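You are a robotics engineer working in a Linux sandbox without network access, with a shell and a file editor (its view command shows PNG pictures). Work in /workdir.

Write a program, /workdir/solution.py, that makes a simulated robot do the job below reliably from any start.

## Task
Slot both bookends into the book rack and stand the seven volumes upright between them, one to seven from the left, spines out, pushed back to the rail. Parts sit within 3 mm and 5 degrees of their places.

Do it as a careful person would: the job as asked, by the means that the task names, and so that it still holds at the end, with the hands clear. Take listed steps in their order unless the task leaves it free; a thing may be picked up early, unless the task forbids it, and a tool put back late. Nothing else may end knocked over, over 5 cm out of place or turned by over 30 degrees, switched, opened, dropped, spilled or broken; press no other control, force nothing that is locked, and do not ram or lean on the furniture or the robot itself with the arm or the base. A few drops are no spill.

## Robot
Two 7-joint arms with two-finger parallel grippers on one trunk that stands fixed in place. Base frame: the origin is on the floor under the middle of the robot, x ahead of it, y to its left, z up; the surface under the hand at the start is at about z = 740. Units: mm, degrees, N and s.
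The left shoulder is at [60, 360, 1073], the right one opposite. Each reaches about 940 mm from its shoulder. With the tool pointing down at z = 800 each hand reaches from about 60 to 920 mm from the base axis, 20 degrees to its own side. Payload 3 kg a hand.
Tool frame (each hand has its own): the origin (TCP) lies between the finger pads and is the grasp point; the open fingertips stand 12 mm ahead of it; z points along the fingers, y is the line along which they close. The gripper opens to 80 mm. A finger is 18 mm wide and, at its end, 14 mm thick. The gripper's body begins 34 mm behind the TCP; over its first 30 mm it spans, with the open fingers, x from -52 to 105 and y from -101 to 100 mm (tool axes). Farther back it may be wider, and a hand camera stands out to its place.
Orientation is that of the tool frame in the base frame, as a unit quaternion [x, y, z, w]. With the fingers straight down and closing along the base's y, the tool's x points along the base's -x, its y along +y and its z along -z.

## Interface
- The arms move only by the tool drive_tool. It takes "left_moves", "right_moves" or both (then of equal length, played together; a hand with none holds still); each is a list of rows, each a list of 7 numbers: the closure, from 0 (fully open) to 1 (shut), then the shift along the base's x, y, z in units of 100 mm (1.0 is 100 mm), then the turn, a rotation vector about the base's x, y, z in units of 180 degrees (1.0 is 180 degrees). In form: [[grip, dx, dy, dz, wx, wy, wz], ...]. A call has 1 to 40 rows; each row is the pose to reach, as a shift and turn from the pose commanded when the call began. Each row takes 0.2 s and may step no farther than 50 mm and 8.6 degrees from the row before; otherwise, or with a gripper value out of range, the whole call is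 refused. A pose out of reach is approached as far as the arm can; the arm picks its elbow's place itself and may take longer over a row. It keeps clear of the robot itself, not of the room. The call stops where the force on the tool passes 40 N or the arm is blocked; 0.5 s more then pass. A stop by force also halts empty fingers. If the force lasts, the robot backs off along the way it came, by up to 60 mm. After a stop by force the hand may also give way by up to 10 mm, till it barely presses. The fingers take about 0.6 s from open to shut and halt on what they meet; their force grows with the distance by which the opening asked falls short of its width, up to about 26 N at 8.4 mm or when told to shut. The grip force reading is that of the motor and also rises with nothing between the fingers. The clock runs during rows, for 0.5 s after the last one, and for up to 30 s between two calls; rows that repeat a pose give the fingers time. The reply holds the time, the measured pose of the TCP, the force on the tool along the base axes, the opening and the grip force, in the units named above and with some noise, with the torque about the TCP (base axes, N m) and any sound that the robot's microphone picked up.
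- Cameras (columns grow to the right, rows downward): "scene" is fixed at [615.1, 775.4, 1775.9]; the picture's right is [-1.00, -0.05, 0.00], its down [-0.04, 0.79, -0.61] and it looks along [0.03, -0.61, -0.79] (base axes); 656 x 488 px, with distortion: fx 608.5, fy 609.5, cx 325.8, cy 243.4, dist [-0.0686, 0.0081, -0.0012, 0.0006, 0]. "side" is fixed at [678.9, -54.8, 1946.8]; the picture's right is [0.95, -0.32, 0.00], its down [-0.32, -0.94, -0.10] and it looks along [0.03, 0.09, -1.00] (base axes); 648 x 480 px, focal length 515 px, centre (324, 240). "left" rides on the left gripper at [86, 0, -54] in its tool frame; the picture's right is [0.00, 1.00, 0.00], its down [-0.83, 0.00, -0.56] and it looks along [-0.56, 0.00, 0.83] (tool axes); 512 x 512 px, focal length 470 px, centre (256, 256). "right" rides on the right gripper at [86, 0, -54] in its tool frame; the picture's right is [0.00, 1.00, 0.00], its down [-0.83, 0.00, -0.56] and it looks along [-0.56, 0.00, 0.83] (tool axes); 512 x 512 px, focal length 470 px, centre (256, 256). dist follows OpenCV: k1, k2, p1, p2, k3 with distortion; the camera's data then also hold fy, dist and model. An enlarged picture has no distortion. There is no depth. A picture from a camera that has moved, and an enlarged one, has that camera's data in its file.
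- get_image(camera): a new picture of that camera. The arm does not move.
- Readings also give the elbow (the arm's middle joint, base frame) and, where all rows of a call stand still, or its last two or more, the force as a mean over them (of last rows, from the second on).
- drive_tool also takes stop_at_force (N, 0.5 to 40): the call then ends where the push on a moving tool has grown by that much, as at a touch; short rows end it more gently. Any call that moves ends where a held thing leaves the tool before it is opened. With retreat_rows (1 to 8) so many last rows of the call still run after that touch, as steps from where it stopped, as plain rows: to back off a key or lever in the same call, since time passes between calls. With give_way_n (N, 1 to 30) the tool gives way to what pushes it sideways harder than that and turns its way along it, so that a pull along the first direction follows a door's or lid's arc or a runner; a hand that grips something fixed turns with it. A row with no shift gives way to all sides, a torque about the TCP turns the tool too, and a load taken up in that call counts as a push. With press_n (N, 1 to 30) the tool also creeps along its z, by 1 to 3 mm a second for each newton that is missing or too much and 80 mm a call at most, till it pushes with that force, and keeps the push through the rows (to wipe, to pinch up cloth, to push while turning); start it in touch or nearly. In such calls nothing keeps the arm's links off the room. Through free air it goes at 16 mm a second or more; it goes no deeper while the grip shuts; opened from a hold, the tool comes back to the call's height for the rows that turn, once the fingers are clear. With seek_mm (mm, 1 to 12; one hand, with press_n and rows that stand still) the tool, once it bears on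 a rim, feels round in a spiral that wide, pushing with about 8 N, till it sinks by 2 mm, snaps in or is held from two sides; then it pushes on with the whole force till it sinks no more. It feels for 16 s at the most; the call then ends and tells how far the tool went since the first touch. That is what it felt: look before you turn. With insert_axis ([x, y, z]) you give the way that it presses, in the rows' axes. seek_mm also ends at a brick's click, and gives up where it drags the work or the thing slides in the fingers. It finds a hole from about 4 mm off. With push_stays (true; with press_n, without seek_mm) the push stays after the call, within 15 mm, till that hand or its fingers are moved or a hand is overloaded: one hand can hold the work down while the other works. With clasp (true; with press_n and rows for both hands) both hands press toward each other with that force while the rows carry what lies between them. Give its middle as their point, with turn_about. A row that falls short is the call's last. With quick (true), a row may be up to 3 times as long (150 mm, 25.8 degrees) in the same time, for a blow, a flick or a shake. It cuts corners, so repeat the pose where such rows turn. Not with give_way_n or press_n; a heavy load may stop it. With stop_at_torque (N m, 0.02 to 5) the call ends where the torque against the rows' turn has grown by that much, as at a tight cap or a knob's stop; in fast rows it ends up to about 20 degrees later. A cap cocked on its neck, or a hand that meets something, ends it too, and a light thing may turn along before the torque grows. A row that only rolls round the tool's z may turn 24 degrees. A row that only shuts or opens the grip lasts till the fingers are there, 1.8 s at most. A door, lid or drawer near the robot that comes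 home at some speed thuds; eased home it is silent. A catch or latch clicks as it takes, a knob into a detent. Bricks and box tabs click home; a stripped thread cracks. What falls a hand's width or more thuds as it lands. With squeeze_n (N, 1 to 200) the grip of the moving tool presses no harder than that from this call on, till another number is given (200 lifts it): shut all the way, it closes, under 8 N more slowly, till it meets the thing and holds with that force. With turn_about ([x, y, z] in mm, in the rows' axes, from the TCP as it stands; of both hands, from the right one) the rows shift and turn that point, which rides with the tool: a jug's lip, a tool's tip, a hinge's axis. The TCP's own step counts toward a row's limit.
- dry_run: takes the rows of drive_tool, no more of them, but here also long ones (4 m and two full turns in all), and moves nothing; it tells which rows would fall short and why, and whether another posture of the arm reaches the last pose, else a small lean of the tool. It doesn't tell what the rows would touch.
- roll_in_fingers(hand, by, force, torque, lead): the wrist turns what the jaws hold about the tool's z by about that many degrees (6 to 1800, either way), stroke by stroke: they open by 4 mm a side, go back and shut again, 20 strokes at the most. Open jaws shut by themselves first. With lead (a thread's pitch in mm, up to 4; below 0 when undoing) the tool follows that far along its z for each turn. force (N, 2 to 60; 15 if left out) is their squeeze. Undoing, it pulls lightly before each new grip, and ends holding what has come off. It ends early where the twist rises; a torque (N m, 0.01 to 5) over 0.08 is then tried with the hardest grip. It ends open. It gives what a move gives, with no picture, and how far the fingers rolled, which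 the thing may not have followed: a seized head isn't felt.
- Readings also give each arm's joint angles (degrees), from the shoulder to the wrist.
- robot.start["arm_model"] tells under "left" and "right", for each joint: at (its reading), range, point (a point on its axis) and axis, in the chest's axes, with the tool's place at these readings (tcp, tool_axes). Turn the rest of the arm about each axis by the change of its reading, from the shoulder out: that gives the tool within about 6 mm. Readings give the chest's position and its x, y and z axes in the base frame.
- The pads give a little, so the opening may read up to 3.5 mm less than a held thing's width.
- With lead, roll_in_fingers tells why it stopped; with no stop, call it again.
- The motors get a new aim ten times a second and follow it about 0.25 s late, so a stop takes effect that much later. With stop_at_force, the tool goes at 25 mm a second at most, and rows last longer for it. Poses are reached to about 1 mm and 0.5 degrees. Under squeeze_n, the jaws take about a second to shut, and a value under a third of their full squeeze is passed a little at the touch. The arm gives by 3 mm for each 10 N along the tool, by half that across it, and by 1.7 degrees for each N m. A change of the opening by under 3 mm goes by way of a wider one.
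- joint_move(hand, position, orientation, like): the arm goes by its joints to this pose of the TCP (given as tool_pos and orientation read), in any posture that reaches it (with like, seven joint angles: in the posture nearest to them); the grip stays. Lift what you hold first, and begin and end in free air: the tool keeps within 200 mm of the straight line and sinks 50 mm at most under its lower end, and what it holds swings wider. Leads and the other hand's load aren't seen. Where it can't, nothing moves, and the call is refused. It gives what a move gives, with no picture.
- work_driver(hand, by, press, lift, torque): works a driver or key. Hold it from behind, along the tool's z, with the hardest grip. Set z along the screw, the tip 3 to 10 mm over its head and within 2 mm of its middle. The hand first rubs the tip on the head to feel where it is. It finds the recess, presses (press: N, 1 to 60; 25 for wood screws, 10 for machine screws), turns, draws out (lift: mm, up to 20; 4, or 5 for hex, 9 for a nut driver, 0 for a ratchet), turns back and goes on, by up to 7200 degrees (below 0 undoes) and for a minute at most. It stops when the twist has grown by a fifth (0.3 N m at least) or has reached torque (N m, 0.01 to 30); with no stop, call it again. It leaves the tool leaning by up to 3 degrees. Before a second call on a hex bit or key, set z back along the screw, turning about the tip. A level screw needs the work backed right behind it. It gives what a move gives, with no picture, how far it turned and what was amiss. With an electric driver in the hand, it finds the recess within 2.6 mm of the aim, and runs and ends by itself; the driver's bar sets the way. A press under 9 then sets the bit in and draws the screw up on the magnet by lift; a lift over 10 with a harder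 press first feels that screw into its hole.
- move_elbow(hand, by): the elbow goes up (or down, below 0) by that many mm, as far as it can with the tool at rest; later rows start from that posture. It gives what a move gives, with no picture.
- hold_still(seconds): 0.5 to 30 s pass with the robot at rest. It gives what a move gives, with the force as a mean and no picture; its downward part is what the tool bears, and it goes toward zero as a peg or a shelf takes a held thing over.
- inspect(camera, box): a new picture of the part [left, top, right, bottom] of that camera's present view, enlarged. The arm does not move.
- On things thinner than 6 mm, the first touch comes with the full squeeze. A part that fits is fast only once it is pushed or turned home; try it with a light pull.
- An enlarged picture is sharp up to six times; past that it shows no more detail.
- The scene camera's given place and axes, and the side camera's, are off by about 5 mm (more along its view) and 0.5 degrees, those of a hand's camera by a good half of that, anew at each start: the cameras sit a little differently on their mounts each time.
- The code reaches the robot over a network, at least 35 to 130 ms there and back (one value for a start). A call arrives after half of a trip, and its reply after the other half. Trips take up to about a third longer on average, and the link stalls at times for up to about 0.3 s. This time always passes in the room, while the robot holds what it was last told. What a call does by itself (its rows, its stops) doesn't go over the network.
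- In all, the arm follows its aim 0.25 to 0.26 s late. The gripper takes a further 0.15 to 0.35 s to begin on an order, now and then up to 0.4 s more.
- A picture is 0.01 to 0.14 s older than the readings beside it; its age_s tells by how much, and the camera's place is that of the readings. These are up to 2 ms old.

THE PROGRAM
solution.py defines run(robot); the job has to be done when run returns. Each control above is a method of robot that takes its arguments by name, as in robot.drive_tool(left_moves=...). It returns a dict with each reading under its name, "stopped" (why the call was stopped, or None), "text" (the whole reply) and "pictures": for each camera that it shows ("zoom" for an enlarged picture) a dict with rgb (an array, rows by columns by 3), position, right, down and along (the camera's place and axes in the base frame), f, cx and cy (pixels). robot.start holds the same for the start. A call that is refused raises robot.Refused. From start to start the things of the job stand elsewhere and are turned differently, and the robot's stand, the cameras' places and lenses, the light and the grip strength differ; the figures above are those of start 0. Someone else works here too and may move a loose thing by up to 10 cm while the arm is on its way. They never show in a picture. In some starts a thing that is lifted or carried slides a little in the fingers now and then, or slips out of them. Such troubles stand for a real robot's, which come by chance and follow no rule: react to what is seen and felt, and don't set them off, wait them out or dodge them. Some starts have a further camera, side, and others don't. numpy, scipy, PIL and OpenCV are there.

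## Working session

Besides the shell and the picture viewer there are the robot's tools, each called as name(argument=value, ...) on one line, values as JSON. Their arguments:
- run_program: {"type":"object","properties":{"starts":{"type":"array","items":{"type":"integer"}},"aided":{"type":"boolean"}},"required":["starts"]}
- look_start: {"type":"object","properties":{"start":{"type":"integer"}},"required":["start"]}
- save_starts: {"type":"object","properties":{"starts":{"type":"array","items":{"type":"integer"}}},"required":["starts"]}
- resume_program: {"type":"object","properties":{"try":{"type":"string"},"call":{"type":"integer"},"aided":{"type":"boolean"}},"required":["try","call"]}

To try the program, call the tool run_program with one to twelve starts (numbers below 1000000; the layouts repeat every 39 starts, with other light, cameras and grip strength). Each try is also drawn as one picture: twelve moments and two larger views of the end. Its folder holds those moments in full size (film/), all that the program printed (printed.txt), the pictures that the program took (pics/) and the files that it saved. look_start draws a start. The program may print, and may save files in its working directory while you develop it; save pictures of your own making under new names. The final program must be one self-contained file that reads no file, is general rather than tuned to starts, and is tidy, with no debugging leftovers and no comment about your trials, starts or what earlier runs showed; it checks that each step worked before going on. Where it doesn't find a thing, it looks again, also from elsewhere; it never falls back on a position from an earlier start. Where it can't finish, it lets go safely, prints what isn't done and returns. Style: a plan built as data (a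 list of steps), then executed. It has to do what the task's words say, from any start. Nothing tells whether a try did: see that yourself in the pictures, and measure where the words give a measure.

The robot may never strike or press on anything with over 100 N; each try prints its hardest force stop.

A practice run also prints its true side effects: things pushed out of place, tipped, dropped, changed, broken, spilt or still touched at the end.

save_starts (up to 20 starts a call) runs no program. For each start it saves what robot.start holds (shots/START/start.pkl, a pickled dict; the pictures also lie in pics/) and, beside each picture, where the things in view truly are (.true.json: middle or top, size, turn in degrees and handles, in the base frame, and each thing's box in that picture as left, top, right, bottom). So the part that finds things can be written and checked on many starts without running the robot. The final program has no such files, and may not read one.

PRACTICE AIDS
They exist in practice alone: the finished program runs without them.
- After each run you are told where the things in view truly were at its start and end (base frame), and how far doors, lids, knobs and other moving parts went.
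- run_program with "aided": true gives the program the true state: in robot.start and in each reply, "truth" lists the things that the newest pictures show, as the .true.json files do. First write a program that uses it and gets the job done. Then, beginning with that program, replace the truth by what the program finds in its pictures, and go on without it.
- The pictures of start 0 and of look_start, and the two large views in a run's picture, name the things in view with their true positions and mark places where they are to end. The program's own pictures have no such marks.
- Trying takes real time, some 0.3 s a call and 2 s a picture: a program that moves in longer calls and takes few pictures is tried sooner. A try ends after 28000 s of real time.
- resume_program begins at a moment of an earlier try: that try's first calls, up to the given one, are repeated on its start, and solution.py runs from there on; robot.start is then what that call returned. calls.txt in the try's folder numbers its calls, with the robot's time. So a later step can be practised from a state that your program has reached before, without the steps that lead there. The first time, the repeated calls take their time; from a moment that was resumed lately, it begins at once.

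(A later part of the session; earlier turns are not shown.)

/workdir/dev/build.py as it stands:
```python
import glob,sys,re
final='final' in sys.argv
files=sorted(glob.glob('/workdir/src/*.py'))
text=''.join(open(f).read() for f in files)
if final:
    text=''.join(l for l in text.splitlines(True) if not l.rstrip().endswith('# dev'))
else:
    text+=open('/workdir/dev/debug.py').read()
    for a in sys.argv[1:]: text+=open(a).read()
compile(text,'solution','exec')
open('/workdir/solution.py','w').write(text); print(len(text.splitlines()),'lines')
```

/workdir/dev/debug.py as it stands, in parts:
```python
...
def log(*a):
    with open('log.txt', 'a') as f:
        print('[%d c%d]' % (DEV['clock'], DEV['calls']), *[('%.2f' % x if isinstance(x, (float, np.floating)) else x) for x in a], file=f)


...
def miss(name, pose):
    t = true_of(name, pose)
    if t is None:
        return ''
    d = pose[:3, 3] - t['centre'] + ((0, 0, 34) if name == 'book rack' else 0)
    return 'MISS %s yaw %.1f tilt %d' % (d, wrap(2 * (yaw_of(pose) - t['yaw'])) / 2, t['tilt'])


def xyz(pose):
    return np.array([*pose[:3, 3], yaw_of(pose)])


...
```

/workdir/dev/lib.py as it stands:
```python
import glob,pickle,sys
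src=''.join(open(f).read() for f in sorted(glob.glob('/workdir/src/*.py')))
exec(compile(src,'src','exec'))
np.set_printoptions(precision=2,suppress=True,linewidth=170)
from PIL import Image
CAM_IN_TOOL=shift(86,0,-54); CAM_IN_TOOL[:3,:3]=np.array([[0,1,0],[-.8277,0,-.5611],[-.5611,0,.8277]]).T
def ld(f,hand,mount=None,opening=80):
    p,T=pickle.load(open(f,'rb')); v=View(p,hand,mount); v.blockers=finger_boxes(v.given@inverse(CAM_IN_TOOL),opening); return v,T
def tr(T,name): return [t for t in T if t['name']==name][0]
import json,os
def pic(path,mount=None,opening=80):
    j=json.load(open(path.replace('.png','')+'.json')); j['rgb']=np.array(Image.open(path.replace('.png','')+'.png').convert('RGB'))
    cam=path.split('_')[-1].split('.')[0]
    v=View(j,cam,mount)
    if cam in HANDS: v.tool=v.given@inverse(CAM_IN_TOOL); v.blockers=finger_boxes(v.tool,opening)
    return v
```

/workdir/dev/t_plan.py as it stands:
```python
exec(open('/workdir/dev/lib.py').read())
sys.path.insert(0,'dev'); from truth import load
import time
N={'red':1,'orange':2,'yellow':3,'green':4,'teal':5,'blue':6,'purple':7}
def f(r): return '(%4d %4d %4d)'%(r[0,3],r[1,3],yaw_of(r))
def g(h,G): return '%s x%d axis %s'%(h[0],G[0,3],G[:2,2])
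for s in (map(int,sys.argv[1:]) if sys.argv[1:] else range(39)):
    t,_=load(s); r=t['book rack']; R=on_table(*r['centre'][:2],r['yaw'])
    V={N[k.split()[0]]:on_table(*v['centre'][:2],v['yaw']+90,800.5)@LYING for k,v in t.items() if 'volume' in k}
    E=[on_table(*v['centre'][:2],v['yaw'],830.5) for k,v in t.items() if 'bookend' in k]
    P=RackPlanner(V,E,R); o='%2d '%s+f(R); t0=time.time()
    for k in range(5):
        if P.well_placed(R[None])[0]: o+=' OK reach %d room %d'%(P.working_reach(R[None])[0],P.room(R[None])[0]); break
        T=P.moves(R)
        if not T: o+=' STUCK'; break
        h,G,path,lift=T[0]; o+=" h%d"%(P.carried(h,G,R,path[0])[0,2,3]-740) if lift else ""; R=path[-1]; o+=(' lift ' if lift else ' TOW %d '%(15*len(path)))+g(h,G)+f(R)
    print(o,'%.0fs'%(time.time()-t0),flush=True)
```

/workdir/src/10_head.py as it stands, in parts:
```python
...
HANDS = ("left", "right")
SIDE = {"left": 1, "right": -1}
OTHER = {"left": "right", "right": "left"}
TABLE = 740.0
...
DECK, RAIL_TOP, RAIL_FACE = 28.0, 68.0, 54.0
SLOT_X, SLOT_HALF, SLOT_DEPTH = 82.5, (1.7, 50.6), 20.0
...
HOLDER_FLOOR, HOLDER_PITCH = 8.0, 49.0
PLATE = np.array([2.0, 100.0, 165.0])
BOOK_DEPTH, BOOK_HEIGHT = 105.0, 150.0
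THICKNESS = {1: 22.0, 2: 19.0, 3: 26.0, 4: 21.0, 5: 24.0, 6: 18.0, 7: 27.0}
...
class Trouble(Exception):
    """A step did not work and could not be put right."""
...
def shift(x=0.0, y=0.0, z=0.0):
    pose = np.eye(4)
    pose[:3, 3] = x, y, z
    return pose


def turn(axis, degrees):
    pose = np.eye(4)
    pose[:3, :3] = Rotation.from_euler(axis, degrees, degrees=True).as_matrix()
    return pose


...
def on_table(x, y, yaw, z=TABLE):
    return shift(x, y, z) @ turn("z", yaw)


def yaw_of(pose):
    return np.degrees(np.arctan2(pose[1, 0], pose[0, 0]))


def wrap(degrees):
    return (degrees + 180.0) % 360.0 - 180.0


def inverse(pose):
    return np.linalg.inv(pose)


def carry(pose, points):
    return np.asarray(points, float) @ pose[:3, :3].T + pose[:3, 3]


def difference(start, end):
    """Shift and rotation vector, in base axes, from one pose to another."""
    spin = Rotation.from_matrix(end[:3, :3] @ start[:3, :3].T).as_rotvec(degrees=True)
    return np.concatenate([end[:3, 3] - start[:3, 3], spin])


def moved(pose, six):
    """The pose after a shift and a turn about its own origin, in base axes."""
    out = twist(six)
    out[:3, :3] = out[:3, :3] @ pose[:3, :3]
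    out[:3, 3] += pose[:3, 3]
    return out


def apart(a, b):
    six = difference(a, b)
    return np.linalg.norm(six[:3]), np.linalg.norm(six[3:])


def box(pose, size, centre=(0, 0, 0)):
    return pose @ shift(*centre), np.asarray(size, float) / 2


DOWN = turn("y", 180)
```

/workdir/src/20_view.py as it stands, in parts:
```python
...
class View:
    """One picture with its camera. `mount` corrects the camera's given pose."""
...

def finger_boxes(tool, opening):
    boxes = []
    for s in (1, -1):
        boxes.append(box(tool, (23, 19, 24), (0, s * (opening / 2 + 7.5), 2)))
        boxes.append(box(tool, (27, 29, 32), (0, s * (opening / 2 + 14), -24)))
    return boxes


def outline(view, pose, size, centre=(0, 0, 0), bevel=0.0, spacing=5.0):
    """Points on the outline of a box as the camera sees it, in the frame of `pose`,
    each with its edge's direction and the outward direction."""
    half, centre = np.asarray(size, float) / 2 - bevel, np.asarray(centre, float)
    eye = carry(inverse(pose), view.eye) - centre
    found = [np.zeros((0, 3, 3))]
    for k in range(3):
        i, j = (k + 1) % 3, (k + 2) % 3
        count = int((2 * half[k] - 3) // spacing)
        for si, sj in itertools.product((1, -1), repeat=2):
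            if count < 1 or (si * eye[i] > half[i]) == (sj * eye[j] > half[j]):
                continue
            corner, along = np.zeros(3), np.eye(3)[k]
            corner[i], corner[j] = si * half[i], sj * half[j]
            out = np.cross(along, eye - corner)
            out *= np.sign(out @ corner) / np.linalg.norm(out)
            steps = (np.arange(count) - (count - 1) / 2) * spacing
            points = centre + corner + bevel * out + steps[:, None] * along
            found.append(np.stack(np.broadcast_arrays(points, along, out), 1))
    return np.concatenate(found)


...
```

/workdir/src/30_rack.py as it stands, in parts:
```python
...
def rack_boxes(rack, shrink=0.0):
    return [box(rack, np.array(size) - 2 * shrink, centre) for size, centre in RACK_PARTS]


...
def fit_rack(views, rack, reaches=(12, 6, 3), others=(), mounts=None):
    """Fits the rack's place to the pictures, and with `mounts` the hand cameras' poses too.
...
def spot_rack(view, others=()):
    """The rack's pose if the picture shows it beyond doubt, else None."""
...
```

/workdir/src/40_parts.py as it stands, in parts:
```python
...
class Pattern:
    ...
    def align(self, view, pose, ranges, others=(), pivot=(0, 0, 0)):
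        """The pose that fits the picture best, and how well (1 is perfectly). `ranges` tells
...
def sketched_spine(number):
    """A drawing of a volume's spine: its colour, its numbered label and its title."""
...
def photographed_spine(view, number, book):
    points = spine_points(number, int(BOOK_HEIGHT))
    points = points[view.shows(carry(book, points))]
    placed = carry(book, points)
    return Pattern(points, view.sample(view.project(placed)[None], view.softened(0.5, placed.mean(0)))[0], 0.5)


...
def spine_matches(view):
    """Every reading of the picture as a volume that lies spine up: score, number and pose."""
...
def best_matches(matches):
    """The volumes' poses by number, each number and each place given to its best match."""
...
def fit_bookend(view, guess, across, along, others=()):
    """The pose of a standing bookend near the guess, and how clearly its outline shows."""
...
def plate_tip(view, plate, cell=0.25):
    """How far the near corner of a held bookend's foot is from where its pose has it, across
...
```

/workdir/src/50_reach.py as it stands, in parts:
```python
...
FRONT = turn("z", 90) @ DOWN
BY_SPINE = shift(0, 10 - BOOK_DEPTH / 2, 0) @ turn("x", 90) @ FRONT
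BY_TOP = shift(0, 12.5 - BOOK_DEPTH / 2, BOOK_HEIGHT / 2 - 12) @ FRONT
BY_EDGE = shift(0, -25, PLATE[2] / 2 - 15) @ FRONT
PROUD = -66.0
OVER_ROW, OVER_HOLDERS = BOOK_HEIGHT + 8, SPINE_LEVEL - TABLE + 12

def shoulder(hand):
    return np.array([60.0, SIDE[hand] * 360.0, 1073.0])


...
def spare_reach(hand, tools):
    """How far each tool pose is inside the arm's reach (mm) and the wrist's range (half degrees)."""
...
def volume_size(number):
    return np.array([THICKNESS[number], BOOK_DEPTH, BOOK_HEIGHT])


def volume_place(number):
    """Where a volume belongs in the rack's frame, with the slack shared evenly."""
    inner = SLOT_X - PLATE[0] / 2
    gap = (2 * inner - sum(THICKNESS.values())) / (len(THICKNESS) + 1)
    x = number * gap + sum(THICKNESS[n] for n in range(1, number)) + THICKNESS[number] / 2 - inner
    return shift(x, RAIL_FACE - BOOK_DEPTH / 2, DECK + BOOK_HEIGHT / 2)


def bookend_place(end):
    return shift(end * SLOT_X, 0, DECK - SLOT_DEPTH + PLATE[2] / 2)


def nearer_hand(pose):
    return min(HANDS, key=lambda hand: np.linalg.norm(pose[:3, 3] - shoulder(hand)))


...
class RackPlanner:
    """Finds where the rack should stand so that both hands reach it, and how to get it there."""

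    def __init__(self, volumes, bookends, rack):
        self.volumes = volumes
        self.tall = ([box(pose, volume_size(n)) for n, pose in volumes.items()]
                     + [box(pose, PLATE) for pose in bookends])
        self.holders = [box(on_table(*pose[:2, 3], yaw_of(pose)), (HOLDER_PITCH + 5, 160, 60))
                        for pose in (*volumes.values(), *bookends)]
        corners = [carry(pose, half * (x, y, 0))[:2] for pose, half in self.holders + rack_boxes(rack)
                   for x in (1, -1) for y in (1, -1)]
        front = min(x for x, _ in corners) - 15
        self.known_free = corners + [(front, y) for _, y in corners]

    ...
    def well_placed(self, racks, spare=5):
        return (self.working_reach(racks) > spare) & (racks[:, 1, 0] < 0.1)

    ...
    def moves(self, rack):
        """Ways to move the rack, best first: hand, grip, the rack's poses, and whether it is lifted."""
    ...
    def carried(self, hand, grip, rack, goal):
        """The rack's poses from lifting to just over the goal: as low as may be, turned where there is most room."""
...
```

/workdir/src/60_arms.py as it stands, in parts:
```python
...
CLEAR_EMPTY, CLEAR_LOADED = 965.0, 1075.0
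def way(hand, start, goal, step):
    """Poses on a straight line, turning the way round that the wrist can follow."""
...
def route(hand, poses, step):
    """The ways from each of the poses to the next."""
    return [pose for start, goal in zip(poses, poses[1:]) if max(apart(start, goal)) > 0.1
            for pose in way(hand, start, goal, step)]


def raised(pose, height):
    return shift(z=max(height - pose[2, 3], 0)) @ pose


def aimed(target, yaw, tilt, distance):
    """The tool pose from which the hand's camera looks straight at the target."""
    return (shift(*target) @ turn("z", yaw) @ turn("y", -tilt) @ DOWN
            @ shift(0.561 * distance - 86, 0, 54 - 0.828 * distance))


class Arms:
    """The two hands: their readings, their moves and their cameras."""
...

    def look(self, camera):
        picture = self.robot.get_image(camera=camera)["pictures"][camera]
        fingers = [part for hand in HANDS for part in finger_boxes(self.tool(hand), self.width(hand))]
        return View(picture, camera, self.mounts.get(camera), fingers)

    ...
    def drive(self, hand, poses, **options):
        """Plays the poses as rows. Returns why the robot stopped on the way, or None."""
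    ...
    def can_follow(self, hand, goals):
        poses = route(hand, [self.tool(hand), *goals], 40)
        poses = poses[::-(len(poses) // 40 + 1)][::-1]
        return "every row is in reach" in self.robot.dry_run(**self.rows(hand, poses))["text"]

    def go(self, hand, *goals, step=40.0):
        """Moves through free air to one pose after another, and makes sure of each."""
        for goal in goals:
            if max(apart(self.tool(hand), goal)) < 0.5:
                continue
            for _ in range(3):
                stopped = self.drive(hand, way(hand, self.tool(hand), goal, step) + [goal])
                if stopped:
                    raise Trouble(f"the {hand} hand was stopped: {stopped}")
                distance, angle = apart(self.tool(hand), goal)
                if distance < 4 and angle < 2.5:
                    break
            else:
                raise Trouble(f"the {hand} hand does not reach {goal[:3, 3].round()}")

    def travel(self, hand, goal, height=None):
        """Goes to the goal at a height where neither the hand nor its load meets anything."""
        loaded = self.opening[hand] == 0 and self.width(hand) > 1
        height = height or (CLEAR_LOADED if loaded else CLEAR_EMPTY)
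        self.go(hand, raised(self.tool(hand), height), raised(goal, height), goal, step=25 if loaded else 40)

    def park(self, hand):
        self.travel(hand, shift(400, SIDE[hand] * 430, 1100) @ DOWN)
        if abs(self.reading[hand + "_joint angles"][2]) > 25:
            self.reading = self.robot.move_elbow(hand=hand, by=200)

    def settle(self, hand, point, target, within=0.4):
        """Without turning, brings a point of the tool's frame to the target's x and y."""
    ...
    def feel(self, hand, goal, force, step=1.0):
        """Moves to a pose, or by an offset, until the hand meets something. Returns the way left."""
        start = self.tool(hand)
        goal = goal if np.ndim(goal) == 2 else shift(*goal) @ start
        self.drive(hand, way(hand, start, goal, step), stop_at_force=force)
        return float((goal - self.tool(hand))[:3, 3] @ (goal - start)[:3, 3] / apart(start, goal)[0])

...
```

View /workdir/pics/a.png

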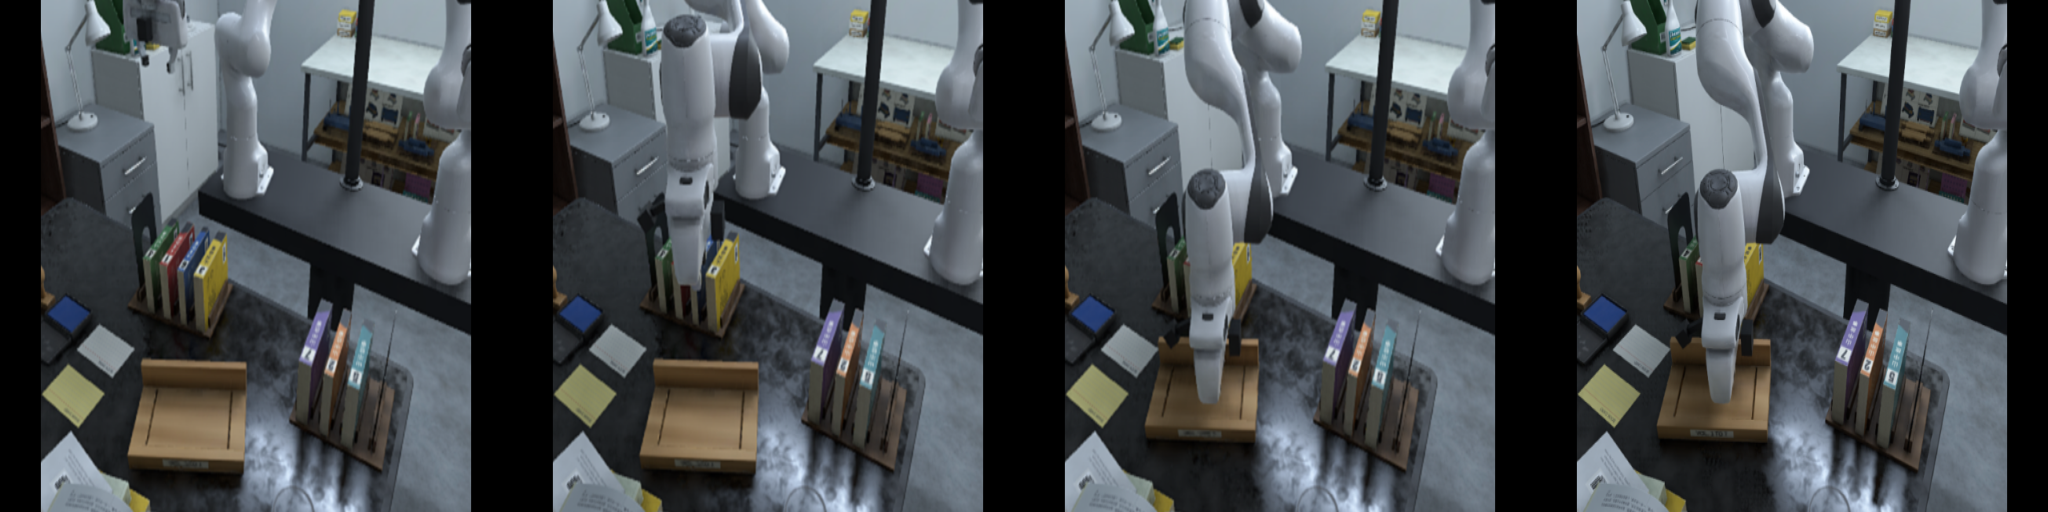

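```bash
cd /workdir
python - <<'E'
p='/workdir/src/20_view.py'; s=open(p).read()
old=s[s.index("def finger_boxes"):s.index("def outline")]
s=s.replace(old,'''def hand_boxes(tool, opening):
    boxes = [box(tool, (54, 204, 60), (0, 0, -64)), box(tool, (28, 34, 44), (-39, 0, -64))]
    for s in (1, -1):
        boxes.append(box(tool, (23, 19, 24), (0, s * (opening / 2 + 7.5), 2)))
        boxes.append(box(tool, (27, 29, 32), (0, s * (opening / 2 + 14), -24)))
    return boxes


''')
open(p,'w').write(s)
p='/workdir/dev/lib.py'; s=open(p).read().replace('finger_boxes','hand_boxes'); open(p,'w').write(s)

p='/workdir/src/50_reach.py'; s=open(p).read()
s=s.replace("def __init__(self, volumes, bookends, rack):","def __init__(self, volumes, bookends, racks):")
s=s.replace("""        corners = [carry(pose, half * (x, y, 0))[:2] for pose, half in self.holders + rack_boxes(rack)
                   for x in (1, -1) for y in (1, -1)]""","""        taken = self.holders + [rack_boxes(rack)[0] for rack in racks]
        corners = [carry(pose, half * (x, y, 0))[:2] for pose, half in taken for x in (1, -1) for y in (1, -1)]""")
s=s.replace('''def shoulder(hand):''','''def centred(grip):
    """A grip as parallel fingers make it: in the thing's middle plane, closing across it."""
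    return shift(0, *grip[1:3, 3]) @ turn("x", np.degrees(np.arctan2(grip[1, 2], -grip[2, 2]))) @ FRONT


def shoulder(hand):''')
open(p,'w').write(s)
p='/workdir/dev/t_plan.py'; s=open(p).read().replace('RackPlanner(V,E,R)','RackPlanner(V,E,[R])'); open(p,'w').write(s)

p='/workdir/src/60_arms.py'; s=open(p).read()
s=s.replace('''        fingers = [part for hand in HANDS for part in finger_boxes(self.tool(hand), self.width(hand))]
        return View(picture, camera, self.mounts.get(camera), fingers)''','''        hands = [part for hand in HANDS for part in hand_boxes(self.tool(hand), self.width(hand))]
        return View(picture, camera, self.mounts.get(camera), hands)''')
s=s.replace('''            if max(apart(self.tool(hand), goal)) < 0.5:
                continue''','''            if apart(self.tool(hand), goal)[0] < 2 and apart(self.tool(hand), goal)[1] < 0.7:
                continue''')
s=s.replace('''        loaded = self.opening[hand] == 0 and self.width(hand) > 1
''','''        loaded = self.loaded(hand)
''')
s=s.replace('''    def look(self''','''    def loaded(self, hand):
        return self.opening[hand] == 0 and self.width(hand) > 0.9

    def look(self''')
open(p,'w').write(s)
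E
cat > src/70_job.py <<'E'


# ---------------------------------------------------------------- the job

LOOKOUTS = [("left", 545, 180), ("right", 545, -270), ("left", 355, 180), ("right", 355, -270),
            ("left", 680, 260), ("right", 680, -200), ("left", 460, 340), ("right", 460, -100),
            ("left", 600, 40), ("right", 600, -400)]
FOOT = (0, 0, -BOOK_HEIGHT / 2)
CORNER = np.array([0, -PLATE[1] / 2, -PLATE[2] / 2])


def size_of(thing):
    return volume_size(thing) if thing in THICKNESS else PLATE


def meeting_pose(giver):
    """Where a volume is passed on: tilted, its spine toward the giver and its top toward the taker."""
    return shift(600, 0, 1050) @ turn("z", 90 + SIDE[giver] * 90) @ turn("x", -45)


class Job:
    """What is known of the things, and the steps that move them. A thing is a volume's
    number, or for a bookend the name of the hand on whose side it waits."""

    def __init__(self, robot):
        self.arms = Arms(robot)
        self.rack = None
        self.rack_trail = []    # every place where the rack has stood
        self.waiting = {}       # thing: its pose in its holder
        self.held = {}          # thing: the hand, and the tool's pose in the thing's frame
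        self.placed = {}        # thing: its pose in the rack's frame
        self.worker = {}        # thing: the hand that put it there
        self.slots = {}         # bookend: -1 for the left slot, 1 for the right one
        self.spines = {}        # volume: the Pattern of its spine

    def boxes(self, but=None):
        """The volumes and bookends, as boxes that may block a view."""
        poses = {**self.waiting, **{thing: self.rack @ pose for thing, pose in self.placed.items()},
                 **{thing: self.arms.tool(hand) @ inverse(grip) for thing, (hand, grip) in self.held.items()}}
        return [box(pose, size_of(thing) + (4 if thing in THICKNESS else 12, 4, 4))
                for thing, pose in poses.items() if thing != but]

    def free_hands(self):
        return [hand for hand in HANDS if not self.arms.loaded(hand)]

    def clear_hands(self):
        for hand in sorted(HANDS, key=lambda hand: -SIDE[hand] * self.arms.tool(hand)[1, 3]):
            self.arms.park(hand)

    def regroup(self):
        """After a trouble: draws the hands back and looks afresh at what may have moved."""
        self.held = {thing: hold for thing, hold in self.held.items() if self.arms.loaded(hold[0])}
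        self.clear_hands()
        if self.rack is not None and not self.measure_rack(self.rack):
            self.find_rack()
        if self.waiting:
            self.find_volumes()

    # ------------------------------------------------------------ finding things

    def overviews(self):
        """Pictures of the table from above, from one place after another."""
        for hand, x, y in LOOKOUTS:
            if hand in self.free_hands():
                self.arms.park(OTHER[hand])
                self.arms.opening[hand] = 80
                self.arms.travel(hand, shift(x, y, 1230) @ turn("y", 10) @ DOWN)
                yield self.arms.look(hand)

    def find_rack(self):
        self.clear_hands()
        fixed = (self.arms.look(camera) for camera in self.arms.robot.start["pictures"] if camera not in HANDS)
        for view in itertools.chain(fixed, self.overviews()):
            rack = spot_rack(view)
            if rack is not None and self.measure_rack(rack):
                return
        raise Trouble("the rack is not to be seen")

    def measure_rack(self, rack):
        """Looks at the rack from several sides. That gives its place, and the hand cameras' true poses."""
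        views, middle = [], carry(rack, (0, 0, DECK))
        for hand in self.free_hands():
            self.arms.park(OTHER[hand])
            self.arms.opening[hand] = 80
            rings = ([aimed(middle, SIDE[hand] * yaw, tilt, distance) for tilt, distance in
                      ((5, 330), (15, 370), (25, 440))] for yaw in range(20, -81, -10))
            rings = [[pose for pose in ring if spare_reach(hand, pose) > 15] for ring in rings]
            poses = [ring[0] for ring in rings if ring]
            for k in sorted({0, len(poses) // 2, len(poses) - 1} if poses else ()):
                self.arms.travel(hand, poses[k])
                views.append(self.arms.look(hand))
        if not views:
            return False
        mounts = dict(self.arms.mounts)
        rack, _ = fit_rack(views, rack, (24, 12), self.boxes())
        rack, (rim, lips) = fit_rack(views, rack, (10, 5, 3, 2), self.boxes(), None if self.placed else mounts)
        log("measure", len(views), xyz(rack), rim, lips, miss("book rack", rack), *mounts.values())  # dev
        if rim > 0.75:
            self.rack, self.arms.mounts = rack, mounts
            self.rack_trail.append(rack)
        return rim > 0.75

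    def check_rack(self, view):
        """Brings the rack's place up to date."""
        rack, (rim, _) = fit_rack([view], self.rack, (16, 8, 4, 2), self.boxes())
        log("  rack", difference(np.eye(4), inverse(self.rack) @ rack)[[0, 1, 5]], rim, miss("book rack", rack))  # dev
        if rim < 0.7:
            raise Trouble("the rack is not where it was")
        self.rack = rack

    def find_volumes(self):
        wanted, matches, found = set(THICKNESS) - set(self.placed) - set(self.held), [], {}
        views = self.overviews()
        while not wanted <= set(found):
            view = next(views, None)
            if view is None:
                raise Trouble(f"volumes {sorted(wanted - set(found))} are not to be seen")
            matches += spine_matches(view)
            found = best_matches(matches)
        self.waiting.update({number: found[number] for number in wanted})
        log("volumes", *["%d %s" % (n, miss(n, found[n])[5:22]) for n in sorted(wanted)])  # dev

    def find_bookend(self, hand):
        """Looks for a bookend beyond either end of the row of volumes on this side."""
        row = sorted((book for thing, book in self.waiting.items() if thing in THICKNESS
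                      and nearer_hand(book) == hand), key=lambda book: -SIDE[hand] * book[1, 3])
        self.arms.park(OTHER[hand])
        self.arms.opening[hand] = 80
        for book, outward in zip(row[:1] + row[-1:], (SIDE[hand], -SIDE[hand])):
            guess = on_table(*book[:2, 3], wrap(2 * yaw_of(book) + 180) / 2 - 90, TABLE + HOLDER_FLOOR)
            guess = guess @ shift(-outward * (HOLDER_PITCH + 1.5), 0, PLATE[2] / 2)
            for yaw in (70, 45):
                tool = guess @ shift(-outward * 40, 0, 200) @ turn("z", -outward * yaw) @ FRONT
                if spare_reach(hand, tool) > 5:
                    self.arms.travel(hand, tool)
                    plate, score = fit_bookend(self.arms.look(hand), guess, 12, 12)
                    log("bookend", hand, score, miss("slot-in bookend", plate))  # dev
                    if score > 15:
                        self.waiting[hand] = on_table(*carry(plate, (0, 0, 30))[:2], yaw_of(guess), guess[2, 3])
                        return
        raise Trouble(f"the bookend on the {hand} is not to be seen")

    # ------------------------------------------------------------ setting the rack within reach

    def set_rack(self):
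        for _ in range(8):
            planner = RackPlanner({n: self.waiting[n] for n in THICKNESS},
                                  [self.waiting[hand] for hand in HANDS], self.rack_trail)
            if planner.well_placed(self.rack[None])[0]:
                return
            self.clear_hands()
            for hand, grip, path, lifted in planner.moves(self.rack)[:8]:
                path = planner.carried(hand, grip, self.rack, path[0]) if lifted else path
                before = self.rack @ grip @ shift(z=-45)
                if self.arms.can_follow(hand, [raised(before, CLEAR_EMPTY), before,
                                               *[rack @ grip for rack in (self.rack, *path)]]):
                    log("move rack", hand, "lift" if lifted else "tow", grip[:3, 3], grip[:3, 2], xyz(path[-1]))  # dev
                    self.move_rack(hand, grip, path, lifted)
                    break
            else:
                break
        raise Trouble("the rack cannot be brought within reach of both hands")

    def move_rack(self, hand, grip, path, lifted):
        """Takes the rack by its rail and moves it; whatever happens, sets it down and finds it again."""
        arms, tool = self.arms, self.rack @ grip
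        arms.opening[hand] = 42
        arms.travel(hand, raised(tool @ shift(z=-45), CLEAR_EMPTY))
        arms.go(hand, tool @ shift(z=-45), step=20)
        holds = arms.feel(hand, tool, 6, 2) < 3 and 10 < arms.grip(hand, 0) < 26
        if holds and lifted:
            arms.drive(hand, way(hand, tool, shift(z=12) @ tool, 4) + [shift(z=12) @ tool] * 3)
            holds = arms.reading[hand + "_ft_force"][2] < -11 and abs(arms.reading[hand + "_torque"] @ tool[:3, 1]) < 0.2
        log("  rail", holds, arms.width(hand), arms.reading[hand + "_ft_force"], arms.reading[hand + "_torque"] @ tool[:3, :3])  # dev
        if holds:
            arms.drive(hand, route(hand, [arms.tool(hand), *(path @ grip)], 16 if lifted else 8))
        if lifted and arms.loaded(hand):
            arms.feel(hand, (0, 0, tool[2, 3] - 2 - arms.tool(hand)[2, 3]), 16, 2)
        rack, holds = arms.tool(hand) @ inverse(grip), holds and arms.loaded(hand)
        log("  down", holds, xyz(rack), arms.width(hand), arms.reading[hand + "_ft_force"], arms.reading[hand + "_torque"])  # dev
        arms.grip(hand, 42)
        arms.go(hand, arms.tool(hand) @ shift(z=-45), step=15)
        if not (holds and self.measure_rack(on_table(*rack[:2, 3], yaw_of(rack)))):
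            self.find_rack()

    # ------------------------------------------------------------ taking things and passing them on

    def hover(self, hand, tool, opening):
        """Brings the open fingers to just over a grip."""
        self.arms.opening[hand] = opening
        self.arms.go(hand, raised(tool, self.arms.tool(hand)[2, 3]), shift(z=34) @ tool)
        self.arms.settle(hand, (0, 0, 0), tool[:3, 3], 0.6)

    def take(self, thing, hand, tool):
        """Moves the open fingers in, shuts them, and makes sure that they have the thing."""
        arms, start, opening = self.arms, self.arms.tool(hand), self.arms.opening[hand]
        left = arms.feel(hand, (tool - start)[:3, 3], 7, 2)
        width = arms.grip(hand, 0) if left < 3 else 0
        log("  take", thing, left, width, arms.reading[hand + "_ft_force"], arms.reading[hand + "_torque"])  # dev
        if abs(width - size_of(thing)[0]) > 0.9:
            arms.grip(hand, opening)
            arms.go(hand, start, step=10)
            raise Trouble(f"the {hand} hand did not get what it reached for")

    def pick(self, thing, hand, grip):
        self.take(thing, hand, self.waiting[thing] @ grip)
        self.held[thing] = hand, centred(inverse(self.waiting.pop(thing)) @ self.arms.tool(hand))
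        self.arms.go(hand, shift(z=40) @ self.arms.tool(hand), step=8)

    def pick_volume(self, number):
        arms, hand = self.arms, nearer_hand(self.waiting[number])
        arms.park(OTHER[hand])
        arms.opening[hand] = 60
        arms.travel(hand, self.waiting[number] @ BY_SPINE @ shift(20, 0, -122))
        view = arms.look(hand)
        book, score = sketched_spine(number).align(view, self.waiting[number], (10, 0, 10, 0, 4, 0))
        log("volume", number, score, difference(self.waiting[number], book)[[0, 1, 5]], miss(number, book))  # dev
        if score > 0.7:
            self.waiting[number], self.spines[number] = book, photographed_spine(view, number, book)
            self.hover(hand, book @ BY_SPINE, THICKNESS[number] + 6)
            moved_book, score = self.spines[number].align(arms.look(hand), book, (3, 2, 3, 0, 0, 0))
            log("  again", score, difference(book, moved_book)[:3])  # dev
        if score <= 0.7:
            raise Trouble(f"volume {number} is not where it was")
        self.pick(number, hand, BY_SPINE)

    def check_hold(self, number, view):
        """Measures how a volume sits in the fingers."""
        (hand, grip), spine = self.held[number], self.spines[number]
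        tool = self.arms.tool(hand)
        book, _ = spine.align(view, tool @ inverse(grip), (0, 10, 12, 16, 0, 0), pivot=grip[:3, 3])
        book, score = spine.align(view, book, (1.5, 2, 2, 2, 0, 0), pivot=grip[:3, 3])
        log("  hold", score, difference(grip, inverse(book) @ tool)[:4], self.arms.width(hand), miss(number, book))  # dev
        if score < 0.75:
            raise Trouble(f"volume {number} is not seen in the {hand} hand")
        self.held[number] = hand, centred(inverse(book) @ tool)
        return self.held[number][1]

    def pass_volume(self, number):
        """Passes a volume from the hand that has its spine to the one that takes its top."""
        arms, (giver, grip) = self.arms, self.held[number]
        taker, meeting = OTHER[giver], meeting_pose(giver)
        arms.park(taker)
        arms.travel(giver, meeting @ grip, 1030)
        arms.opening[taker] = THICKNESS[number] + 30
        arms.go(taker, meeting @ BY_TOP @ shift(z=-90), meeting @ BY_TOP @ shift(z=-55))
        grip = self.check_hold(number, arms.look(taker))
        tool = arms.tool(giver) @ inverse(grip) @ BY_TOP
        arms.go(taker, tool @ shift(z=-35))
        self.take(number, taker, tool)
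        self.held[number] = taker, centred(grip @ inverse(arms.tool(giver)) @ arms.tool(taker))
        arms.grip(giver, THICKNESS[number] + 22)
        arms.go(giver, arms.tool(giver) @ shift(z=-90))
        arms.park(giver)

    # ------------------------------------------------------------ filling the rack

    def slot_bookend(self, hand):
        if not self.slots:
            ways = [{hand: end * SIDE[hand] for hand in HANDS} for end in (-1, 1)]
            self.slots = max(ways, key=lambda slots: min(
                spare_reach(hand, self.rack @ bookend_place(end) @ shift(z=OVER_HOLDERS) @ BY_EDGE)
                for hand, end in slots.items()))
        if hand not in self.held and hand not in self.placed:
            self.find_bookend(hand)
            self.hover(hand, self.waiting[hand] @ BY_EDGE, 30)
            self.pick(hand, hand, BY_EDGE)
        if hand in self.held:
            self.present_bookend(hand, self.slots[hand])
            self.insert_bookend(hand, self.slots[hand])

    def present_bookend(self, hand, end):
        """Holds a bookend just over the deck, beside its slot, and measures where its foot is."""
        arms, grip, beside = self.arms, self.held[hand][1], shift(-end * 14) @ bookend_place(end)
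        arms.park(OTHER[hand])
        arms.travel(hand, self.rack @ beside @ shift(z=OVER_HOLDERS) @ grip, 1020)
        self.check_rack(arms.look(hand))
        arms.go(hand, self.rack @ beside @ shift(z=SLOT_DEPTH + 50) @ grip, step=15)
        arms.feel(hand, (0, 0, -42), 4, 3)
        view = arms.look(hand)
        self.check_rack(view)
        tip = plate_tip(view, arms.tool(hand) @ inverse(grip))
        if tip is None:
            raise Trouble(f"the foot of the {hand} bookend is not to be seen")
        self.held[hand] = hand, inverse(shift(*tip)) @ grip
        log("  tip", *tip, miss("slot-in bookend", arms.tool(hand) @ inverse(self.held[hand][1])))  # dev

    def insert_bookend(self, hand, end):
        """Dips the near corner into the slot, draws it to the slot's end, levels the plate and sinks it.
        It is let go leaning outward, which leaves the most room for the volumes."""
        arms, grip = self.arms, self.held[hand][1]
        corner = carry(inverse(grip), CORNER)

        def corner_at(x, y, z, pitch):
            return (self.rack @ shift(end * SLOT_X + x, y - SLOT_HALF[1], DECK + z)
                    @ turn("x", pitch) @ shift(*-CORNER) @ grip)

        for x in (0, 1.2, -1.2, 2.4, -2.4):
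            arms.go(hand, corner_at(x, 6, 6, 4), step=8)
            arms.settle(hand, corner, carry(corner_at(x, 6, 6, 4), corner), 0.6)
            if arms.feel(hand, (0, 0, -10.5), 4) < 2.5:
                arms.feel(hand, corner_at(x, -1.5, -4.5, 4), 5)
                arms.feel(hand, corner_at(x, -2.5, -5.5, 0), 5)
                arms.feel(hand, (0, 0, 2.5 - SLOT_DEPTH), 4)
            depth = DECK - carry(inverse(self.rack) @ arms.tool(hand), corner)[2]
            log("  insert", x, depth, arms.reading[hand + "_ft_force"], arms.reading[hand + "_torque"])  # dev
            if depth > SLOT_DEPTH - 6:
                break
            arms.go(hand, shift(z=depth + 8) @ arms.tool(hand), step=5)
        else:
            raise Trouble(f"the {hand} bookend does not go into its slot")
        pivot = self.rack @ shift(end * SLOT_X, 0, DECK - SLOT_DEPTH / 2)
        arms.go(hand, pivot @ turn("y", end * 1.2) @ inverse(pivot) @ arms.tool(hand), step=2)
        self.let_stand(hand, bookend_place(end), 30)
        arms.go(hand, shift(z=40) @ arms.tool(hand), step=15)

    def let_stand(self, thing, place, opening):
        hand = self.worker[thing] = self.held.pop(thing)[0]
        self.placed[thing] = place
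        self.arms.grip(hand, opening)

    def stand_volume(self, number):
        if number not in self.held and number not in self.placed:
            self.pick_volume(number)
        if number in self.held and abs(self.held[number][1][2, 2]) < 0.7:
            self.pass_volume(number)
        if number in self.held:
            self.set_down(number)
        self.push_home(number)

    def set_down(self, number):
        """Lowers a volume into the row, so far forward that the fingers stay in front of the others."""
        arms, (hand, grip) = self.arms, self.held[number]
        entry, place = shift(2.5 if number == max(THICKNESS) else 6, 0, OVER_ROW), volume_place(number)
        place[1, 3] = PROUD - grip[1, 3]
        arms.park(OTHER[hand])
        arms.travel(hand, self.rack @ place @ entry @ shift(z=8) @ grip, 1070)
        view = arms.look(hand)
        grip = self.check_hold(number, view)
        self.check_rack(view)
        place[1, 3] = PROUD - grip[1, 3]
        foot, stand = carry(inverse(grip), FOOT), carry(self.rack @ place, FOOT)
        arms.go(hand, self.rack @ place @ entry @ grip, step=10)
        arms.settle(hand, foot, carry(self.rack @ place @ entry, FOOT), 0.5)
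        left = arms.feel(hand, (0, 0, -22), 4, 1.5)
        if left < 2.5:
            left = arms.feel(hand, stand + (0, 0, 6) - carry(arms.tool(hand), foot), 6, 4)
        if left > 4:
            raise Trouble(f"volume {number} met something on its way down")
        arms.settle(hand, foot, stand)
        left = arms.feel(hand, (0, 0, -12), 4, 0.8)
        log("  down", left, carry(inverse(self.rack) @ arms.tool(hand), foot) - carry(place, FOOT), arms.reading[hand + "_ft_force"], arms.reading[hand + "_torque"])  # dev
        self.let_stand(number, place, THICKNESS[number] + 12)
        arms.go(hand, self.rack @ shift(place[0, 3], -110, 165) @ FRONT, step=12)

    def push_home(self, number):
        """Pushes a volume back to the rail with the shut fingers, rising a little to ease it onto the deck."""
        arms, hand, x = self.arms, self.worker[number], volume_place(number)[0, 3]
        start, end = (self.rack @ shift(x, y, z) @ turn("x", 8) @ FRONT for y, z in ((-104, 146), (-60.8, 152)))
        arms.opening[hand] = 0
        if apart(arms.tool(hand), start)[0] > 40:
            arms.travel(hand, start)
        arms.grip(hand, 0)
        arms.go(hand, start, step=15)
        for _ in range(4):
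            left = arms.feel(hand, (end - arms.tool(hand))[:3, 3], 5, 1.5)
            log("  push", left, arms.reading[hand + "_ft_force"])  # dev
            if left < 3:
                break
        arms.go(hand, self.rack @ shift(x, -90, 152) @ FRONT, step=10)
        self.placed[number] = volume_place(number)
        self.check_row(hand)

    def check_row(self, hand):
        """Looks at the row from the front and makes sure that every volume in it stands in its place."""
        self.arms.park(OTHER[hand])
        self.arms.opening[hand] = 80
        self.arms.travel(hand, self.rack @ shift(0, -170, 260) @ FRONT)
        view = self.arms.look(hand)
        self.check_rack(view)
        for number in sorted(set(self.placed) & set(THICKNESS)):
            place = volume_place(number)
            book, score = self.spines[number].align(view, self.rack @ place, (4, 8, 0, 0, 2, 0), pivot=FOOT)
            log("  stands", number, score, difference(place, inverse(self.rack) @ book)[[0, 1, 4]], miss(number, book))  # dev
            distance, angle = apart(book, self.rack @ place)
            if score < 0.75 or distance > 3 or angle > 3:
                raise Trouble(f"volume {number} is not in its place")

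    def snug_bookend(self, hand):
        """Tips a bookend from its outward lean up against the volumes."""
        arms, end = self.arms, self.slots[hand]
        start, goal = (self.rack @ shift(end * (SLOT_X + x), -25, 180) @ FRONT for x in (32, 15.3))
        arms.park(OTHER[hand])
        arms.opening[hand] = 0
        arms.travel(hand, start)
        arms.feel(hand, (goal - arms.tool(hand))[:3, 3], 4)
        arms.go(hand, start, step=8)
        log("  snug", [t for t in arms.robot.get_image(camera=hand).get("truth", []) if "end" in t["name"]], xyz(self.rack @ bookend_place(end)))  # dev


PLAN = [
    ("find the rack", Job.find_rack),
    ("find the volumes", Job.find_volumes),
    *[(f"find the {hand} bookend", Job.find_bookend, hand) for hand in HANDS],
    ("set the rack within reach", Job.set_rack),
    *[(f"slot the {hand} bookend", Job.slot_bookend, hand) for hand in HANDS],
    *[(f"stand volume {number}", Job.stand_volume, number) for number in THICKNESS],
    *[(f"set the {hand} bookend upright", Job.snug_bookend, hand) for hand in HANDS],
    ("check the row", Job.check_row, "left"),
    ("take the hands away", Job.clear_hands),
]
ATTEMPTS = 3


def run(robot):
    job = Job(robot)
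    for index, (name, action, *arguments) in enumerate(PLAN):
        log("==", name)  # dev
        for attempt in range(ATTEMPTS):
            try:
                if attempt:
                    job.regroup()
                action(job, *arguments)
                break
            except (Trouble, robot.Refused) as trouble:
                print(f"{name}: {str(trouble)[:90]}")
                log("TROUBLE", trouble)  # dev
                job.arms.look("scene")  # dev
        else:
            print("Not done:", ", ".join(step[0] for step in PLAN[index:]))
            return
    print("Done.")
E
python dev/build.py
```

```text
1363 lines
```

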